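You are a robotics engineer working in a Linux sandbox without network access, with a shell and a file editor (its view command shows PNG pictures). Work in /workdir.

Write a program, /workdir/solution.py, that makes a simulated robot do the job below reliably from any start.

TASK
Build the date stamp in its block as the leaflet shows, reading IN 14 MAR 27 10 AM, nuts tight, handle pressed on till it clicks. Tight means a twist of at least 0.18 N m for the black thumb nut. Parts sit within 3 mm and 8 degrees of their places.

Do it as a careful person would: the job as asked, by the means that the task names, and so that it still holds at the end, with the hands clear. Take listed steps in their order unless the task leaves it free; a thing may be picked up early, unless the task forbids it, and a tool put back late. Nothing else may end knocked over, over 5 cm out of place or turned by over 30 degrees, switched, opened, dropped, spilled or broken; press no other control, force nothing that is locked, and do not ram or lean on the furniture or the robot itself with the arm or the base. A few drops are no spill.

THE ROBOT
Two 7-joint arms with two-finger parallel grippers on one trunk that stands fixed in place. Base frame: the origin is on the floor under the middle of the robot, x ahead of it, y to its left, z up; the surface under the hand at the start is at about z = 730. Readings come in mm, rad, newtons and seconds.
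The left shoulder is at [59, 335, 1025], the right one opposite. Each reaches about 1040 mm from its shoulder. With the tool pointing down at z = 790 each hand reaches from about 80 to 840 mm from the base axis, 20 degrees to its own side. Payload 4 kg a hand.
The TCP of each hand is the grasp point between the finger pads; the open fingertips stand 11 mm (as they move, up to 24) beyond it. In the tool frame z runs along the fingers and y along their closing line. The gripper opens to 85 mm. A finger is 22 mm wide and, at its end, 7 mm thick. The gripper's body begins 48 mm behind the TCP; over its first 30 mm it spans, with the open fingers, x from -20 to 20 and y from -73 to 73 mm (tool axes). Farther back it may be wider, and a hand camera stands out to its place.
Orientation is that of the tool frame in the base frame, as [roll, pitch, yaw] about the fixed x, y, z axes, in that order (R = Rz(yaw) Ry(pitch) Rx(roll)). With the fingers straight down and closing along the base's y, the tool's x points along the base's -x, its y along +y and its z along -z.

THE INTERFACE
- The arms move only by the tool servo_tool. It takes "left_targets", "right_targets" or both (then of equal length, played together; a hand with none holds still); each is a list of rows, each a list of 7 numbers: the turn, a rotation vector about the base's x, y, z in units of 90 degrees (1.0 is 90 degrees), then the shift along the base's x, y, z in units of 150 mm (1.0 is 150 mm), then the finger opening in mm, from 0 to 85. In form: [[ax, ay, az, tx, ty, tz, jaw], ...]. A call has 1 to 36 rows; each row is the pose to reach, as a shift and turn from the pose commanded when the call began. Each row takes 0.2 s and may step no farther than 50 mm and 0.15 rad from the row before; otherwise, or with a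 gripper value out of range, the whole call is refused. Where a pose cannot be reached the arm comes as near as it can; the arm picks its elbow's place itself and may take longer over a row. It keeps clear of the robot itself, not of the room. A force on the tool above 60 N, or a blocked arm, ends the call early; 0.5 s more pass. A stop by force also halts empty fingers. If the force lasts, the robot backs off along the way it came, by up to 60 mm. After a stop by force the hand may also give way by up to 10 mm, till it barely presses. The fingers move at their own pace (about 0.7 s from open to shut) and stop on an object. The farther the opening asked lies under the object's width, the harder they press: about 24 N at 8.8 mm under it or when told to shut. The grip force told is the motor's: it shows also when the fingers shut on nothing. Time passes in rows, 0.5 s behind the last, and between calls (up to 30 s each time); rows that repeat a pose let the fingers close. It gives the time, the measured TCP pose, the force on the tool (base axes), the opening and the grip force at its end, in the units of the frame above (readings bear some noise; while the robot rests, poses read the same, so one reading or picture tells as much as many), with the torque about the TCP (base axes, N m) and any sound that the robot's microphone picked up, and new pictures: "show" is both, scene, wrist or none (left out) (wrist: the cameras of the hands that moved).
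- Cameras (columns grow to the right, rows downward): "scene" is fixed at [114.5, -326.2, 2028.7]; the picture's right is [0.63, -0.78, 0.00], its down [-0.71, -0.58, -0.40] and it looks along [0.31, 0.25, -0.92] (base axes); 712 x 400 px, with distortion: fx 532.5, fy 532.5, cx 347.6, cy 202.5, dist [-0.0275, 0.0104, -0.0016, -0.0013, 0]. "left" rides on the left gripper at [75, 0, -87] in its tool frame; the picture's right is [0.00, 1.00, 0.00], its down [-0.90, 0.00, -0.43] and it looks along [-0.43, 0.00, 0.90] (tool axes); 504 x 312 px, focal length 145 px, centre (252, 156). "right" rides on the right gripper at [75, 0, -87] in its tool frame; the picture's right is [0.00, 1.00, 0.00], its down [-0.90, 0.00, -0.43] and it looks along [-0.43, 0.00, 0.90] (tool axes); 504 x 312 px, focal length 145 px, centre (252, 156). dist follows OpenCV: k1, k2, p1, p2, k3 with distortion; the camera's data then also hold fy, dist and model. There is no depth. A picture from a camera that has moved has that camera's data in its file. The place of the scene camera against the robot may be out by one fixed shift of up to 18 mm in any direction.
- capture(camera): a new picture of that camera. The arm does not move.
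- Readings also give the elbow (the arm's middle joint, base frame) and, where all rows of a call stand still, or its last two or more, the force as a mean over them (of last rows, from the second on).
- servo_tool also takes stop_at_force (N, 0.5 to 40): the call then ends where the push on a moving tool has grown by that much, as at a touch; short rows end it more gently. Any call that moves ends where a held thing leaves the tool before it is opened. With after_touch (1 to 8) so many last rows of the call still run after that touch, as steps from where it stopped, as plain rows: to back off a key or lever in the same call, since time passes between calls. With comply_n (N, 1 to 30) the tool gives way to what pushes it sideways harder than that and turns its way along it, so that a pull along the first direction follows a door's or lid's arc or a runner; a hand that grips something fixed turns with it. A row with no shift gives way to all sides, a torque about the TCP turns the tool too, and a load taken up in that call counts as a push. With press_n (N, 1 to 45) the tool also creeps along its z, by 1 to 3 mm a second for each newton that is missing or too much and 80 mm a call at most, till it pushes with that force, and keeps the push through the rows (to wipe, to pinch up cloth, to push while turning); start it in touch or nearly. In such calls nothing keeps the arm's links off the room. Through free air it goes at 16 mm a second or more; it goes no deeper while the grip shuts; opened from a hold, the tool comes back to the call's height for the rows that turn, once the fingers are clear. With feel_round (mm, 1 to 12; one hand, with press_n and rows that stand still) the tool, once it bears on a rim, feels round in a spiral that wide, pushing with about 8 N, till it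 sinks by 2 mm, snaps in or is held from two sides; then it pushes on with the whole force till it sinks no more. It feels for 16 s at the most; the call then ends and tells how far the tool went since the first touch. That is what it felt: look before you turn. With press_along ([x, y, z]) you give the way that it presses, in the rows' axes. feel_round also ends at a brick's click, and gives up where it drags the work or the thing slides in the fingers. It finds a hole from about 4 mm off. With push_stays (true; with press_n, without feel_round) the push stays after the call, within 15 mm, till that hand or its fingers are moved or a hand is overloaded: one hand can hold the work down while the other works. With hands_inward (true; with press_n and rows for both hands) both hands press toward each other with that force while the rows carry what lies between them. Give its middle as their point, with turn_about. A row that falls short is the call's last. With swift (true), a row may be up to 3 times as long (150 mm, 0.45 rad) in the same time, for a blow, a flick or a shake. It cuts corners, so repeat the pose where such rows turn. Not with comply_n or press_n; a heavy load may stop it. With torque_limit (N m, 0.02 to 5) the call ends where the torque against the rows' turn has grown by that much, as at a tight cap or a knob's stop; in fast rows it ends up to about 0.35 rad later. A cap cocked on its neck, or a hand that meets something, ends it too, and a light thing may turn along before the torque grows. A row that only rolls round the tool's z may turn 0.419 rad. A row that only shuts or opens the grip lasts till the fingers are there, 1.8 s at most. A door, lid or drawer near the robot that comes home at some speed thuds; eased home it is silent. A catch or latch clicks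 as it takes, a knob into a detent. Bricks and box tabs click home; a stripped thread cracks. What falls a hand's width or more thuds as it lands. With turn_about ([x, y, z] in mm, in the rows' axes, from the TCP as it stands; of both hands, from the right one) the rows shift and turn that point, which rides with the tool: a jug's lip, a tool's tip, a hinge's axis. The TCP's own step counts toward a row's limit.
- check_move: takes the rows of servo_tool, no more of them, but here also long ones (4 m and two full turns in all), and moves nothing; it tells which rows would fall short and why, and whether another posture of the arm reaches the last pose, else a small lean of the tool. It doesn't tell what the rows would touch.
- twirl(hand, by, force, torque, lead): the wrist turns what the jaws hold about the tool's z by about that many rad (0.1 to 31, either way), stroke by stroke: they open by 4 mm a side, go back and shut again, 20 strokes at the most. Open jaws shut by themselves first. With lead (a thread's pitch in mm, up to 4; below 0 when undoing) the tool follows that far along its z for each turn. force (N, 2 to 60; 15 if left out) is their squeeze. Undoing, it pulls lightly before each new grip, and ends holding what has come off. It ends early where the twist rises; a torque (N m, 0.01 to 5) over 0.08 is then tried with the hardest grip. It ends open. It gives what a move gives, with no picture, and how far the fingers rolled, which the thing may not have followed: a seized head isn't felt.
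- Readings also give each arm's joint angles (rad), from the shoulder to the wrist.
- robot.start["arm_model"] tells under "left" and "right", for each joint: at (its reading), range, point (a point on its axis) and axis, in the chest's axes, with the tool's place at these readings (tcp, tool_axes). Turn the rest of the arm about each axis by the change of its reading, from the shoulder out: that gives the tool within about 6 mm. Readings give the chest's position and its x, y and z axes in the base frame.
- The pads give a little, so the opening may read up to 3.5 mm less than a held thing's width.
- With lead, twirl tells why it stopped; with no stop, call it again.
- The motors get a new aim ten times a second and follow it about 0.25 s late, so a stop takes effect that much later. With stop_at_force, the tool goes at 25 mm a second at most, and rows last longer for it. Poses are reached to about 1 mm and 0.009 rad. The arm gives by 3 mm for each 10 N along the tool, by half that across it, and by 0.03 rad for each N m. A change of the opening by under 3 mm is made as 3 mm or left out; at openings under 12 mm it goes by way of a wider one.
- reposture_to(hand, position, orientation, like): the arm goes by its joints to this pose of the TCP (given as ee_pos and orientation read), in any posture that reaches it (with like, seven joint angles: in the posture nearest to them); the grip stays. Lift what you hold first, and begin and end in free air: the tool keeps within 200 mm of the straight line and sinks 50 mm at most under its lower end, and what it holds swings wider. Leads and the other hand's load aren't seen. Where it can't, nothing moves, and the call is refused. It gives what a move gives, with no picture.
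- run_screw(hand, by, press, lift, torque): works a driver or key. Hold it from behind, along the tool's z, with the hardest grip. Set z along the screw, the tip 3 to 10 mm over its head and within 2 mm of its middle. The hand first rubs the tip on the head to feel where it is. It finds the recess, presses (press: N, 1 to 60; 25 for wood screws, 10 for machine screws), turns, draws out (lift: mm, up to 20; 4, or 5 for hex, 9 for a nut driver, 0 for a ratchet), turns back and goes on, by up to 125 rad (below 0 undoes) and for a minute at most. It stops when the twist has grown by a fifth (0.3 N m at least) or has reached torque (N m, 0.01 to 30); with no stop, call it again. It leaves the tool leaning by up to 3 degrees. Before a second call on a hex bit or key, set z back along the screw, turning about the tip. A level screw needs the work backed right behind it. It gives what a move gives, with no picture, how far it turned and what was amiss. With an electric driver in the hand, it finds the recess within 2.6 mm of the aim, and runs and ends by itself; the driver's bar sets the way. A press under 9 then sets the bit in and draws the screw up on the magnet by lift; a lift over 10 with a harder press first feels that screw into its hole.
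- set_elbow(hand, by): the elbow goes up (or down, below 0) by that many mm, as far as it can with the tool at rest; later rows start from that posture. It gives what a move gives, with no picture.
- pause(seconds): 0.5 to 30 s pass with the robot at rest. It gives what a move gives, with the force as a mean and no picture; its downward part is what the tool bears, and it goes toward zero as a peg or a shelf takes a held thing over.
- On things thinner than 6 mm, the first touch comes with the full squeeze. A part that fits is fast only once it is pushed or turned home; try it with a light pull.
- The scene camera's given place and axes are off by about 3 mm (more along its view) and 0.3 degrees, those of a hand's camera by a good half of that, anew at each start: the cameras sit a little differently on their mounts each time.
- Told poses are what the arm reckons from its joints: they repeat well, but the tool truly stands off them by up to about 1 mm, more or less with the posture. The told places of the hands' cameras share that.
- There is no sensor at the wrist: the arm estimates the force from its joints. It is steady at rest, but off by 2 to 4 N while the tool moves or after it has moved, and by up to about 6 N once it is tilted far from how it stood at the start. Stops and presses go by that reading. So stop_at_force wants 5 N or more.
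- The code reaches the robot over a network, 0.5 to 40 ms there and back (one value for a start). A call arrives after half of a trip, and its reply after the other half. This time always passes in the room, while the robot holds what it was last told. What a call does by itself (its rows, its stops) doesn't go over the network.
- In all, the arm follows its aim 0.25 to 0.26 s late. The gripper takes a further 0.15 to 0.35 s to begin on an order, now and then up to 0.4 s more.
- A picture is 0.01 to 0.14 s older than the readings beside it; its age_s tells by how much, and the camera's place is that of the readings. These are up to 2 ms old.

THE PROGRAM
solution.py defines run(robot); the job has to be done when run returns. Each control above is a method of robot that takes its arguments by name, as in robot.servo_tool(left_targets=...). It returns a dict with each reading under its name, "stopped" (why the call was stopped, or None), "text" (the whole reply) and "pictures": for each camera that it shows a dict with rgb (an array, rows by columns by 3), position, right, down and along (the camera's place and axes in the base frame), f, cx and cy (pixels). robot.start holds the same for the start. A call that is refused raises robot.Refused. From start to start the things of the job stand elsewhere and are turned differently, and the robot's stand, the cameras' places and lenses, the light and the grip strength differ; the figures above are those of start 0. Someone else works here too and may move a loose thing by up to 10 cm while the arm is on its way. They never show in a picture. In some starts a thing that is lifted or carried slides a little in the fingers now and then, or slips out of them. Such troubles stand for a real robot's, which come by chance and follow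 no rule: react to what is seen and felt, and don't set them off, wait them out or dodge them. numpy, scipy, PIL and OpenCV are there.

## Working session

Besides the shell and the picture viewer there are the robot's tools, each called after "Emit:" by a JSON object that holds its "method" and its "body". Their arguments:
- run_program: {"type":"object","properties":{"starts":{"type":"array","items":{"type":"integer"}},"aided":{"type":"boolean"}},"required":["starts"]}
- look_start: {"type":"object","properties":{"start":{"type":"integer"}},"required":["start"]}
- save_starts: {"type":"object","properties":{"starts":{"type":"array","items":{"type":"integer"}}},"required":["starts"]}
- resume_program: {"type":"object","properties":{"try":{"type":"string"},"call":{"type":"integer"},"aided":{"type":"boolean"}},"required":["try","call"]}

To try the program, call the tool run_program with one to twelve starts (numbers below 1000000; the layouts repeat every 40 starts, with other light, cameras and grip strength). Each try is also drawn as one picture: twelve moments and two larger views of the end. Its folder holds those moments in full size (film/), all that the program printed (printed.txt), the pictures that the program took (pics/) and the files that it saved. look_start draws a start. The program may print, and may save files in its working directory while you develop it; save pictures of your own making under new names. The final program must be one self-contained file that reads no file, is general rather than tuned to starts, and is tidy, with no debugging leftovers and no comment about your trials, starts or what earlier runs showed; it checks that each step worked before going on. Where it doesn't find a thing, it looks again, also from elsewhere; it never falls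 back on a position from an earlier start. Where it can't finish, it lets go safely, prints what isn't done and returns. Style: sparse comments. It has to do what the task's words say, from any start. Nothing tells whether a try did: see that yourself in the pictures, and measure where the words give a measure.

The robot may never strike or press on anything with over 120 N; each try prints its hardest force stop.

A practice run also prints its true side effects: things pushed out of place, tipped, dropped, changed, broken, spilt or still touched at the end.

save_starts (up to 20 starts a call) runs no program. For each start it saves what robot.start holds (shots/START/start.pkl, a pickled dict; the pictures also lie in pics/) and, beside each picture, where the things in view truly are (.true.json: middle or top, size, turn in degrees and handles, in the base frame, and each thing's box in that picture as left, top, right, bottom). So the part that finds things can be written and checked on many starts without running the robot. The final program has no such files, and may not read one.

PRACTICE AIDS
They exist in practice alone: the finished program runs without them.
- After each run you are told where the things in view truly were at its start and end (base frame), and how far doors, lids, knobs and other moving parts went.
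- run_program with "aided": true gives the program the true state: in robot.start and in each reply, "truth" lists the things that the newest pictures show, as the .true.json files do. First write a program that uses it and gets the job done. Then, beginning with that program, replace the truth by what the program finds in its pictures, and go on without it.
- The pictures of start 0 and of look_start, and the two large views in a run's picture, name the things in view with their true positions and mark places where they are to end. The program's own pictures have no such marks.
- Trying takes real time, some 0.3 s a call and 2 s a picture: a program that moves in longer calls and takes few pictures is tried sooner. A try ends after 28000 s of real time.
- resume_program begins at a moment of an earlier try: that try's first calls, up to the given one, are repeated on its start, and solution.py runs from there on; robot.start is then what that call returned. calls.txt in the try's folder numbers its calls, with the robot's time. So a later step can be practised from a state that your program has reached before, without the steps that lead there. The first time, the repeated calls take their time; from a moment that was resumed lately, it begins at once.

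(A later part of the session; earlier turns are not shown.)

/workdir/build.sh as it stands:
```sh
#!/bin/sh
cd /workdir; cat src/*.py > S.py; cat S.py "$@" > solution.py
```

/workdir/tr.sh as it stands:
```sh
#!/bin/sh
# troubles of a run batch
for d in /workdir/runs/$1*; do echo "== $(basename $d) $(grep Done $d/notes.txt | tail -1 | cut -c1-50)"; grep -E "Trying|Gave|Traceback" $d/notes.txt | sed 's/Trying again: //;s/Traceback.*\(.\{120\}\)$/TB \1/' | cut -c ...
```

View /workdir/runs/027_start24/film.png

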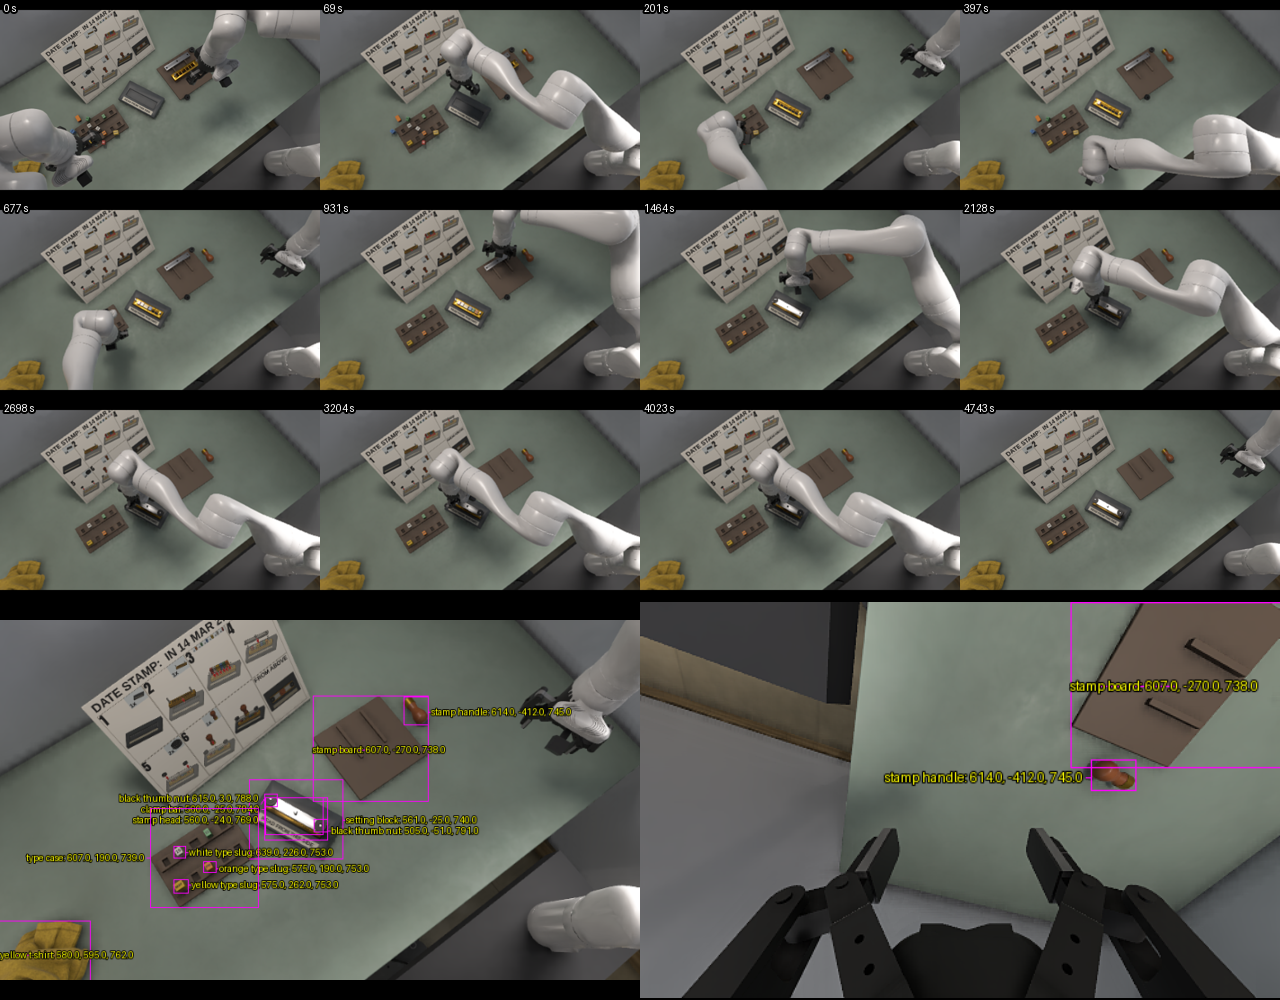

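```bash
cd /workdir && ./build.sh dev.py && tail -c 300 solution.py
```

```text
for n in _NOTES if ' Done' in n] or [''])[-1],'retries %d'%sum('Trying' in n for n in _NOTES))
    _fh.cancel_dump_traceback_later();st=dict(R.start);st['pictures']={}
    _pk.dump(dict(start=st,log=_LOG,ck=_CK,base=_BASE[0]),open('log.pkl','wb'));open('notes.txt','w').write('\n'.join(_NOTES)+'\n')
```

Emit:
{"method": "run_program", "body": {"starts": [18,27,28,29,30,31,32,33,34,35], "aided": true}}

```text
start 18: the program ran to its end; ended at 1662 s after 816 calls; force stops 0; side effects: none; picture: runs/028_start18/film.png
truly, at the start (base frame, mm): setting block middle [616.0, -124.0, 740.0], turned -175.0 degrees; stamp head middle [646.0, -461.0, 765.0], turned 93.0 degrees; red type slug middle [655.0, 176.0, 753.0], turned -144.0 degrees; white type slug middle [744.0, 151.0, 737.0], turned -4.0 degrees; yellow type slug middle [563.0, -16.0, 738.0], turned 104.0 degrees; blue type slug middle [730.0, 52.0, 745.0], turned 166.0 degrees; green type slug middle [752.0, -4.0, 738.0], turned 84.0 degrees; orange type slug middle [562.0, 62.0, 737.0], turned -3.0 degrees; clamp bar middle [721.0, -380.0, 756.0], turned -92.0 degrees; black thumb nut middle [737.0, -250.0, 736.0], turned -93.0 degrees; black thumb nut middle [564.0, -379.0, 744.0], turned 39.0 degrees; stamp handle middle [569.0, -486.0, 749.0], turned -137.0 degrees; yellow type slug middle [619.0, 158.0, 753.0], turned -89.0 degrees; orange type slug middle [621.0, 86.0, 753.0], turned -89.0 degrees; stamp board middle [656.0, -378.0, 738.0], turned -92.0 degrees; white type slug middle [684.0, 123.0, 753.0], turned -89.0 degrees
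truly, at the end (base frame, mm): setting block middle [616.0, -124.0, 740.0], turned -175.0 degrees; stamp head middle [616.0, -124.0, 769.0], turned -175.0 degrees; yellow type slug middle [624.0, -124.0, 759.0], turned -174.0 degrees; orange type slug middle [573.0, -129.0, 759.0], turned -174.0 degrees; clamp bar middle [616.0, -124.0, 784.0], turned 5.0 degrees; black thumb nut middle [677.0, -118.0, 788.0], turned 51.0 degrees; black thumb nut middle [556.0, -130.0, 788.0], turned 154.0 degrees; stamp handle middle [616.0, -124.0, 817.0], turned 179.0 degrees; yellow t-shirt middle [630.0, 495.0, 762.0], its own corners (two of the hem, then the upper outer ends) [[551.0, 490.0, 731.0], [623.0, 499.0, 731.0], [679.0, 396.0, 731.0], [575.0, 571.0, 731.0]], the middle of its top edge [713.0, 472.0, 735.0], 21% lying open; stamp board middle [656.0, -378.0, 738.0], turned -92.0 degrees
last: #815 Done: the handle. retries 0

start 27: the program ran to its end; ended at 1543 s after 781 calls; force stops 0; side effects: none; picture: runs/028_start27/film.png
truly, at the start (base frame, mm): setting block middle [609.0, -89.0, 740.0], turned -86.0 degrees; stamp head middle [600.0, -358.0, 771.0], turned -116.0 degrees; red type slug middle [512.0, 187.0, 736.0], turned 153.0 degrees; white type slug middle [575.0, 68.0, 753.0], turned -90.0 degrees; yellow type slug middle [639.0, 140.0, 753.0], turned -90.0 degrees; blue type slug middle [710.0, 126.0, 737.0], turned 162.0 degrees; green type slug middle [531.0, 52.0, 738.0], turned -6.0 degrees; orange type slug middle [556.0, 23.0, 738.0], turned -178.0 degrees; clamp bar middle [654.0, -384.0, 756.0], turned -116.0 degrees; black thumb nut middle [526.0, -232.0, 736.0], turned -126.0 degrees; black thumb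 nut middle [617.0, -216.0, 736.0], turned -86.0 degrees; stamp handle middle [518.0, -382.0, 772.0], turned -116.0 degrees; stamp board middle [596.0, -356.0, 738.0], turned -116.0 degrees; yellow type slug middle [575.0, 212.0, 753.0], turned -90.0 degrees; orange type slug middle [575.0, 140.0, 753.0], turned -90.0 degrees; white type slug middle [639.0, 176.0, 753.0], turned -90.0 degrees
truly, at the end (base frame, mm): setting block middle [609.0, -89.0, 740.0], turned -86.0 degrees; stamp head middle [609.0, -89.0, 769.0], turned -87.0 degrees; red type slug middle [606.0, -45.0, 759.0], turned -87.0 degrees; white type slug middle [607.0, -61.0, 759.0], turned -86.0 degrees; yellow type slug middle [608.0, -81.0, 759.0], turned -86.0 degrees; orange type slug middle [611.0, -132.0, 759.0], turned -87.0 degrees; clamp bar middle [608.0, -89.0, 784.0], turned 93.0 degrees; black thumb nut middle [613.0, -150.0, 788.0], turned 144.0 degrees; black thumb nut middle [605.0, -28.0, 788.0], turned 108.0 degrees; stamp handle middle [608.0, -89.0, 817.0], turned 83.0 degrees; yellow t-shirt middle [580.0, 545.0, 762.0], its own corners (two of the hem, then the upper outer ends) [[501.0, 540.0, 731.0], [573.0, 549.0, 731.0], [629.0, 446.0, 731.0], [525.0, 621.0, 731.0]], the middle of its top edge [663.0, 522.0, 735.0], 21% lying open; stamp board middle [596.0, -356.0, 738.0], turned -116.0 degrees; yellow type slug middle [574.0, 211.0, 753.0], turned -90.0 degrees; orange type slug middle [574.0, 139.0, 753.0], turned -90.0 degrees
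last: #780 Done: the handle. retries 1

start 28: the program ran to its end; ended at 1856 s after 933 calls; force stops 0; side effects: none; picture: runs/028_start28/film.png
truly, at the start (base frame, mm): setting block middle [578.0, -187.0, 740.0], turned 159.0 degrees; stamp head middle [545.0, -354.0, 766.0], turned -20.0 degrees; red type slug middle [515.0, 139.0, 738.0], turned 88.0 degrees; white type slug middle [601.0, -51.0, 753.0], turned 42.0 degrees; yellow type slug middle [639.0, 40.0, 753.0], turned -90.0 degrees; blue type slug middle [632.0, 163.0, 738.0], turned 4.0 degrees; green type slug middle [707.0, 41.0, 738.0], turned -75.0 degrees; orange type slug middle [644.0, -88.0, 737.0], turned 156.0 degrees; clamp bar middle [715.0, -379.0, 744.0], turned 90.0 degrees; black thumb nut middle [583.0, -314.0, 741.0], turned 20.0 degrees; black thumb nut middle [667.0, -526.0, 741.0], turned -108.0 degrees; stamp handle middle [618.0, -528.0, 748.0], turned -54.0 degrees; yellow type slug middle [575.0, 112.0, 753.0], turned -90.0 degrees; orange type slug middle [575.0, 40.0, 753.0], turned -90.0 degrees; white type slug middle [639.0, 76.0, 753.0], turned -90.0 degrees; type case middle [607.0, 40.0, 739.0], turned -90.0 degrees
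truly, at the end (base frame, mm): setting block middle [578.0, -187.0, 740.0], turned 159.0 degrees; stamp head middle [577.0, -187.0, 769.0], turned 159.0 degrees; red type slug middle [619.0, -202.0, 759.0], turned 159.0 degrees; white type slug middle [604.0, -197.0, 759.0], turned 159.0 degrees; clamp bar middle [577.0, -187.0, 784.0], turned 159.0 degrees; black thumb nut middle [635.0, -208.0, 788.0], turned 104.0 degrees; black thumb nut middle [520.0, -165.0, 788.0], turned -5.0 degrees; stamp handle middle [577.0, -187.0, 817.0], turned -35.0 degrees; yellow t-shirt middle [580.0, 445.0, 762.0], its own corners (two of the hem, then the upper outer ends) [[501.0, 440.0, 731.0], [573.0, 449.0, 731.0], [629.0, 346.0, 731.0], [525.0, 521.0, 731.0]], the middle of its top edge [663.0, 422.0, 735.0], 21% lying open; stamp board middle [607.0, -420.0, 738.0], turned -90.0 degrees
last: #932 Done: the handle. retries 4

start 29: the program ran to its end; ended at 1557 s after 721 calls; force stops 0; side effects: none; picture: runs/028_start29/film.png
truly, at the start (base frame, mm): setting block middle [621.0, -114.0, 740.0], turned -2.0 degrees; stamp head middle [646.0, -366.0, 771.0], turned -93.0 degrees; red type slug middle [712.0, 18.0, 753.0], turned 173.0 degrees; white type slug middle [706.0, -40.0, 738.0], turned -39.0 degrees; yellow type slug middle [714.0, 226.0, 740.0], turned 43.0 degrees; blue type slug middle [733.0, 75.0, 745.0], turned 115.0 degrees; green type slug middle [740.0, 151.0, 736.0], turned 133.0 degrees; orange type slug middle [661.0, 17.0, 753.0], turned 54.0 degrees; clamp bar middle [706.0, -369.0, 756.0], turned -93.0 degrees; black thumb nut middle [580.0, -449.0, 744.0], turned -51.0 degrees; black thumb nut middle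 [556.0, -371.0, 744.0], turned -89.0 degrees; stamp handle middle [691.0, -539.0, 745.0], turned 117.0 degrees; orange type slug middle [625.0, 90.0, 753.0], turned -90.0 degrees; yellow type slug middle [625.0, 162.0, 753.0], turned -90.0 degrees; type case middle [657.0, 90.0, 739.0], turned -90.0 degrees; white type slug middle [689.0, 126.0, 753.0], turned -90.0 degrees
truly, at the end (base frame, mm): setting block middle [621.0, -114.0, 740.0], turned -2.0 degrees; stamp head middle [621.0, -114.0, 769.0], turned -2.0 degrees; green type slug middle [648.0, -115.0, 759.0], turned -1.0 degrees; clamp bar middle [621.0, -114.0, 784.0], turned 178.0 degrees; black thumb nut middle [560.0, -112.0, 788.0], turned -135.0 degrees; black thumb nut middle [681.0, -116.0, 788.0], turned 171.0 degrees; stamp handle middle [621.0, -114.0, 817.0], turned 26.0 degrees; yellow t-shirt middle [630.0, 495.0, 762.0], its own corners (two of the hem, then the upper outer ends) [[551.0, 490.0, 731.0], [623.0, 499.0, 731.0], [679.0, 396.0, 731.0], [575.0, 571.0, 731.0]], the middle of its top edge [713.0, 472.0, 735.0], 21% lying open; stamp board middle [641.0, -366.0, 738.0], turned -93.0 degrees
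last: #720 Done: the handle. retries 1

start 30: the program ran to its end; ended at 1715 s after 843 calls; force stops 0; side effects: none; picture: runs/028_start30/film.png
truly, at the start (base frame, mm): setting block middle [625.0, -34.0, 740.0], turned -88.0 degrees; stamp head middle [568.0, -280.0, 768.0], turned 38.0 degrees; red type slug middle [539.0, 320.0, 736.0], turned -111.0 degrees; white type slug middle [597.0, 192.0, 753.0], turned 176.0 degrees; yellow type slug middle [632.0, 192.0, 753.0], turned -89.0 degrees; blue type slug middle [693.0, 123.0, 738.0], turned -108.0 degrees; green type slug middle [602.0, 316.0, 736.0], turned 31.0 degrees; orange type slug middle [666.0, 77.0, 737.0], turned 139.0 degrees; clamp bar middle [644.0, -153.0, 740.0], turned 2.0 degrees; black thumb nut middle [709.0, -238.0, 740.0], turned -99.0 degrees; black thumb nut middle [541.0, -192.0, 744.0], turned -69.0 degrees; stamp handle middle [681.0, -336.0, 754.0], turned 153.0 degrees; orange type slug middle [568.0, 191.0, 753.0], turned -89.0 degrees; yellow type slug middle [567.0, 263.0, 753.0], turned -89.0 degrees; type case middle [600.0, 192.0, 739.0], turned -89.0 degrees; green type slug middle [632.0, 156.0, 753.0], turned -89.0 degrees
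truly, at the end (base frame, mm): setting block middle [625.0, -34.0, 740.0], turned -88.0 degrees; stamp head middle [624.0, -34.0, 769.0], turned -88.0 degrees; red type slug middle [623.0, 11.0, 759.0], turned -89.0 degrees; orange type slug middle [626.0, -78.0, 759.0], turned -89.0 degrees; clamp bar middle [624.0, -34.0, 784.0], turned -89.0 degrees; black thumb nut middle [626.0, -95.0, 788.0], turned 120.0 degrees; black thumb nut middle [623.0, 27.0, 788.0], turned -108.0 degrees; stamp handle middle [624.0, -34.0, 817.0], turned -167.0 degrees; yellow t-shirt middle [580.0, 595.0, 762.0], its own corners (two of the hem, then the upper outer ends) [[501.0, 590.0, 731.0], [573.0, 599.0, 731.0], [629.0, 496.0, 731.0], [525.0, 671.0, 731.0]], the middle of its top edge [663.0, 572.0, 735.0], 21% lying open; yellow type slug middle [567.0, 263.0, 753.0], turned -89.0 degrees; stamp board middle [607.0, -270.0, 738.0], turned -90.0 degrees; orange type slug middle [568.0, 191.0, 753.0], turned -89.0 degrees; white type slug middle [631.0, 228.0, 753.0], turned -89.0 degrees; type case middle [600.0, 192.0, 739.0], turned -89.0 degrees
last: #842 Done: the handle. retries 0

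start 31: the program ran to its end; ended at 1717 s after 843 calls; force stops 0; side effects: none; picture: runs/028_start31/film.png
truly, at the start (base frame, mm): setting block middle [648.0, -122.0, 740.0], turned -166.0 degrees; stamp head middle [568.0, -302.0, 763.0], turned 76.0 degrees; red type slug middle [758.0, 61.0, 736.0], turned -58.0 degrees; white type slug middle [625.0, 18.0, 753.0], turned -90.0 degrees; yellow type slug middle [749.0, 103.0, 740.0], turned -118.0 degrees; blue type slug middle [576.0, 47.0, 737.0], turned 31.0 degrees; green type slug middle [652.0, 221.0, 738.0], turned 22.0 degrees; orange type slug middle [558.0, 72.0, 737.0], turned -20.0 degrees; clamp bar middle [726.0, -474.0, 748.0], turned -89.0 degrees; black thumb nut middle [665.0, -427.0, 744.0], turned -91.0 degrees; black thumb nut middle [657.0, -286.0, 744.0], turned -101.0 degrees; stamp handle middle [557.0, -448.0, 751.0], turned 74.0 degrees; orange type slug middle [625.0, 90.0, 753.0], turned -90.0 degrees; yellow type slug middle [625.0, 162.0, 753.0], turned -90.0 degrees; type case middle [657.0, 90.0, 739.0], turned -90.0 degrees; white type slug middle [689.0, 126.0, 753.0], turned -90.0 degrees
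truly, at the end (base frame, mm): setting block middle [648.0, -122.0, 740.0], turned -166.0 degrees; stamp head middle [648.0, -121.0, 769.0], turned -166.0 degrees; red type slug middle [692.0, -111.0, 759.0], turned -166.0 degrees; white type slug middle [676.0, -114.0, 759.0], turned -166.0 degrees; yellow type slug middle [656.0, -120.0, 759.0], turned -166.0 degrees; orange type slug middle [606.0, -132.0, 759.0], turned -166.0 degrees; clamp bar middle [648.0, -121.0, 784.0], turned 14.0 degrees; black thumb nut middle [707.0, -107.0, 788.0], turned -138.0 degrees; black thumb nut middle [589.0, -136.0, 788.0], turned 19.0 degrees; stamp handle middle [648.0, -121.0, 817.0], turned -14.0 degrees; yellow t-shirt middle [630.0, 495.0, 762.0], its own corners (two of the hem, then the upper outer ends) [[551.0, 490.0, 731.0], [623.0, 499.0, 731.0], [679.0, 396.0, 731.0], [575.0, 571.0, 731.0]], the middle of its top edge [713.0, 472.0, 735.0], 21% lying open; stamp board middle [657.0, -370.0, 738.0], turned -90.0 degrees
last: #842 Done: the handle. retries 2

start 32: the program ran to its end; ended at 1622 s after 769 calls; force stops 0; side effects: none; picture: runs/028_start32/film.png
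truly, at the start (base frame, mm): setting block middle [723.0, -127.0, 740.0], turned -93.0 degrees; stamp head middle [670.0, -361.0, 771.0], turned -85.0 degrees; red type slug middle [705.0, 49.0, 753.0], turned -82.0 degrees; white type slug middle [617.0, 22.0, 738.0], turned 91.0 degrees; yellow type slug middle [604.0, 157.0, 738.0], turned 104.0 degrees; blue type slug middle [793.0, 108.0, 737.0], turned -78.0 degrees; green type slug middle [708.0, 205.0, 738.0], turned -106.0 degrees; orange type slug middle [753.0, -24.0, 745.0], turned -4.0 degrees; clamp bar middle [746.0, -364.0, 756.0], turned -84.0 degrees; black thumb nut middle [615.0, -456.0, 744.0], turned 106.0 degrees; black thumb nut middle [605.0, -341.0, 744.0], turned 38.0 degrees; stamp handle middle [675.0, -469.0, 748.0], turned -123.0 degrees; stamp board middle [665.0, -362.0, 738.0], turned -85.0 degrees; orange type slug middle [675.0, 90.0, 753.0], turned -90.0 degrees; yellow type slug middle [675.0, 162.0, 753.0], turned -90.0 degrees; type case middle [707.0, 90.0, 739.0], turned -90.0 degrees
truly, at the end (base frame, mm): setting block middle [698.0, -130.0, 740.0], turned -93.0 degrees; stamp head middle [698.0, -130.0, 769.0], turned -94.0 degrees; red type slug middle [701.0, -86.0, 759.0], turned -94.0 degrees; white type slug middle [700.0, -102.0, 759.0], turned -94.0 degrees; yellow type slug middle [698.0, -122.0, 759.0], turned -94.0 degrees; blue type slug middle [697.0, -142.0, 759.0], turned -94.0 degrees; green type slug middle [696.0, -158.0, 759.0], turned -94.0 degrees; orange type slug middle [695.0, -174.0, 759.0], turned -94.0 degrees; clamp bar middle [698.0, -131.0, 784.0], turned 86.0 degrees; black thumb nut middle [694.0, -191.0, 788.0], turned -63.0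 degrees; black thumb nut middle [702.0, -70.0, 788.0], turned -76.0 degrees; stamp handle middle [698.0, -131.0, 817.0], turned 139.0 degrees; yellow t-shirt middle [680.0, 495.0, 762.0], its own corners (two of the hem, then the upper outer ends) [[601.0, 490.0, 731.0], [673.0, 499.0, 731.0], [729.0, 396.0, 731.0], [625.0, 571.0, 731.0]], the middle of its top edge [763.0, 472.0, 735.0], 21% lying open; stamp board middle [665.0, -362.0, 738.0], turned -85.0 degrees
last: #768 Done: the handle. retries 0

start 33: the program ran to its end; ended at 1487 s after 703 calls; force stops 0; side effects: none; picture: runs/028_start33/film.png
truly, at the start (base frame, mm): setting block middle [636.0, -84.0, 740.0], turned -117.0 degrees; stamp head middle [651.0, -230.0, 763.0], turned 174.0 degrees; red type slug middle [708.0, 135.0, 736.0], turned -54.0 degrees; white type slug middle [605.0, 122.0, 753.0], turned -7.0 degrees; yellow type slug middle [503.0, 189.0, 738.0], turned -103.0 degrees; blue type slug middle [532.0, 248.0, 745.0], turned -6.0 degrees; green type slug middle [639.0, 212.0, 753.0], turned -90.0 degrees; orange type slug middle [643.0, 278.0, 737.0], turned -174.0 degrees; clamp bar middle [714.0, -394.0, 744.0], turned 88.0 degrees; black thumb nut middle [530.0, -232.0, 744.0], turned -65.0 degrees; black thumb nut middle [571.0, -323.0, 744.0], turned -95.0 degrees; stamp handle middle [536.0, -376.0, 753.0], turned 7.0 degrees; orange type slug middle [575.0, 140.0, 753.0], turned -90.0 degrees; yellow type slug middle [575.0, 212.0, 753.0], turned -90.0 degrees; stamp board middle [607.0, -320.0, 738.0], turned -90.0 degrees; type case middle [607.0, 140.0, 739.0], turned -90.0 degrees
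truly, at the end (base frame, mm): setting block middle [636.0, -84.0, 740.0], turned -117.0 degrees; stamp head middle [636.0, -83.0, 769.0], turned -117.0 degrees; orange type slug middle [617.0, -122.0, 759.0], turned -117.0 degrees; clamp bar middle [636.0, -83.0, 784.0], turned -117.0 degrees; black thumb nut middle [664.0, -29.0, 788.0], turned 134.0 degrees; black thumb nut middle [609.0, -138.0, 788.0], turned 76.0 degrees; stamp handle middle [636.0, -84.0, 817.0], turned 178.0 degrees; yellow t-shirt middle [580.0, 545.0, 762.0], its own corners (two of the hem, then the upper outer ends) [[501.0, 540.0, 731.0], [573.0, 549.0, 731.0], [629.0, 446.0, 731.0], [525.0, 621.0, 731.0]], the middle of its top edge [663.0, 522.0, 735.0], 21% lying open; stamp board middle [607.0, -320.0, 738.0], turned -90.0 degrees; yellow type slug middle [575.0, 212.0, 753.0], turned -90.0 degrees; orange type slug middle [575.0, 140.0, 753.0], turned -90.0 degrees; white type slug middle [639.0, 176.0, 753.0], turned -90.0 degrees
last: #702 Done: the handle. retries 0

start 34: the program ran to its end; ended at 1607 s after 790 calls; force stops 0; side effects: none; picture: runs/028_start34/film.png
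truly, at the start (base frame, mm): setting block middle [561.0, -28.0, 740.0], turned -1.0 degrees; stamp head middle [511.0, -194.0, 762.0], turned 146.0 degrees; red type slug middle [515.0, 213.0, 736.0], turned 42.0 degrees; white type slug middle [503.0, 95.0, 738.0], turned 90.0 degrees; yellow type slug middle [657.0, 303.0, 745.0], turned 70.0 degrees; blue type slug middle [614.0, 103.0, 753.0], turned -147.0 degrees; green type slug middle [573.0, 322.0, 738.0], turned -162.0 degrees; orange type slug middle [672.0, 50.0, 738.0], turned 177.0 degrees; clamp bar middle [678.0, -296.0, 756.0], turned -93.0 degrees; black thumb nut middle [564.0, -182.0, 738.0], turned 175.0 degrees; black thumb nut middle [619.0, -164.0, 736.0], turned -158.0 degrees; stamp handle middle [523.0, -385.0, 751.0], turned -49.0 degrees; yellow type slug middle [575.0, 262.0, 753.0], turned -90.0 degrees; orange type slug middle [575.0, 190.0, 753.0], turned -90.0 degrees; white type slug middle [639.0, 226.0, 753.0], turned -90.0 degrees; type case middle [607.0, 190.0, 739.0], turned -90.0 degrees
truly, at the end (base frame, mm): setting block middle [561.0, -28.0, 740.0], turned -1.0 degrees; stamp head middle [561.0, -28.0, 769.0], turned -1.0 degrees; blue type slug middle [573.0, -28.0, 759.0], turned -1.0 degrees; green type slug middle [589.0, -28.0, 759.0], turned 0.0 degrees; orange type slug middle [605.0, -28.0, 759.0], turned -1.0 degrees; clamp bar middle [561.0, -28.0, 784.0], turned 179.0 degrees; black thumb nut middle [622.0, -29.0, 788.0], turned -160.0 degrees; black thumb nut middle [500.0, -28.0, 788.0], turned 163.0 degrees; stamp handle middle [561.0, -28.0, 817.0], turned -27.0 degrees; yellow t-shirt middle [580.0, 594.0, 762.0], its own corners (two of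 the hem, then the upper outer ends) [[501.0, 590.0, 731.0], [573.0, 599.0, 731.0], [629.0, 496.0, 731.0], [525.0, 671.0, 731.0]], the middle of its top edge [664.0, 572.0, 735.0], 21% lying open; yellow type slug middle [575.0, 262.0, 753.0], turned -90.0 degrees; stamp board middle [613.0, -293.0, 738.0], turned -92.0 degrees; orange type slug middle [575.0, 190.0, 753.0], turned -90.0 degrees; white type slug middle [639.0, 226.0, 753.0], turned -90.0 degrees; type case middle [607.0, 190.0, 739.0], turned -90.0 degrees
last: #788 Done: the handle. retries 0

start 35: the program ran to its end; ended at 1517 s after 727 calls; force stops 0; side effects: none; picture: runs/028_start35/film.png
truly, at the start (base frame, mm): setting block middle [661.0, -87.0, 740.0], turned 16.0 degrees; stamp head middle [563.0, -254.0, 759.0], turned -90.0 degrees; red type slug middle [625.0, 104.0, 753.0], turned -90.0 degrees; white type slug middle [587.0, 250.0, 745.0], turned -61.0 degrees; yellow type slug middle [593.0, 128.0, 753.0], turned 11.0 degrees; blue type slug middle [656.0, 130.0, 753.0], turned -164.0 degrees; green type slug middle [689.0, 212.0, 753.0], turned -90.0 degrees; orange type slug middle [659.0, 64.0, 753.0], turned 9.0 degrees; clamp bar middle [760.0, -354.0, 754.0], turned 176.0 degrees; black thumb nut middle [667.0, -230.0, 744.0], turned 52.0 degrees; black thumb nut middle [674.0, -413.0, 744.0], turned -138.0 degrees; stamp handle middle [574.0, -424.0, 751.0], turned -52.0 degrees; yellow type slug middle [625.0, 212.0, 753.0], turned -90.0 degrees; orange type slug middle [625.0, 140.0, 753.0], turned -90.0 degrees; white type slug middle [689.0, 176.0, 753.0], turned -90.0 degrees; type case middle [657.0, 140.0, 739.0], turned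 -90.0 degrees
truly, at the end (base frame, mm): setting block middle [661.0, -87.0, 740.0], turned 16.0 degrees; stamp head middle [660.0, -87.0, 769.0], turned 15.0 degrees; orange type slug middle [703.0, -76.0, 759.0], turned 15.0 degrees; clamp bar middle [660.0, -88.0, 784.0], turned -165.0 degrees; black thumb nut middle [602.0, -103.0, 788.0], turned 18.0 degrees; black thumb nut middle [719.0, -71.0, 788.0], turned 133.0 degrees; stamp handle middle [660.0, -88.0, 817.0], turned -103.0 degrees; yellow t-shirt middle [630.0, 545.0, 762.0], its own corners (two of the hem, then the upper outer ends) [[551.0, 540.0, 731.0], [623.0, 549.0, 731.0], [679.0, 446.0, 731.0], [575.0, 621.0, 731.0]], the middle of its top edge [713.0, 522.0, 735.0], 21% lying open; stamp board middle [665.0, -318.0, 738.0], turned -93.0 degrees; yellow type slug middle [624.0, 212.0, 753.0], turned -90.0 degrees
last: #725 Done: the handle. retries 0
```

```bash
cd /workdir && ./tr.sh 028 6; grep -h "twirl" runs/028_start*/notes.txt | grep -i "stopped" | sed 's/.*stopped/stopped/' | sed 's/[0-9.]\+/N/g' | sort | uniq -c
```

```text
== 028_start18 #815 Done: the handle.
== 028_start27 #780 Done: the handle.
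#258 the yellow slug slipped out of the fingers.
== 028_start28 #932 Done: the handle.
#92 the right arm did not arrive (stopped in row 1 (right hand): the held thing left the tool; the commanded pose is now the measured one).
#93 the head slipped out of the fingers.
#160 the red slug slipped out of the fingers.
#272 the white slug slipped out of the fingers.
== 028_start29 #720 Done: the handle.
#527 the stamp is not where it was seen.
== 028_start30 #842 Done: the handle.
== 028_start31 #842 Done: the handle.
#510 the orange slug does not sit in its place.
#664 the nut slipped out of the fingers.
== 028_start32 #768 Done: the handle.
== 028_start33 #702 Done: the handle.
== 028_start34 #788 Done: the handle.
== 028_start35 #725 Done: the handle.
     20 stopped: the twist at the wrist rose to the torque asked for
```

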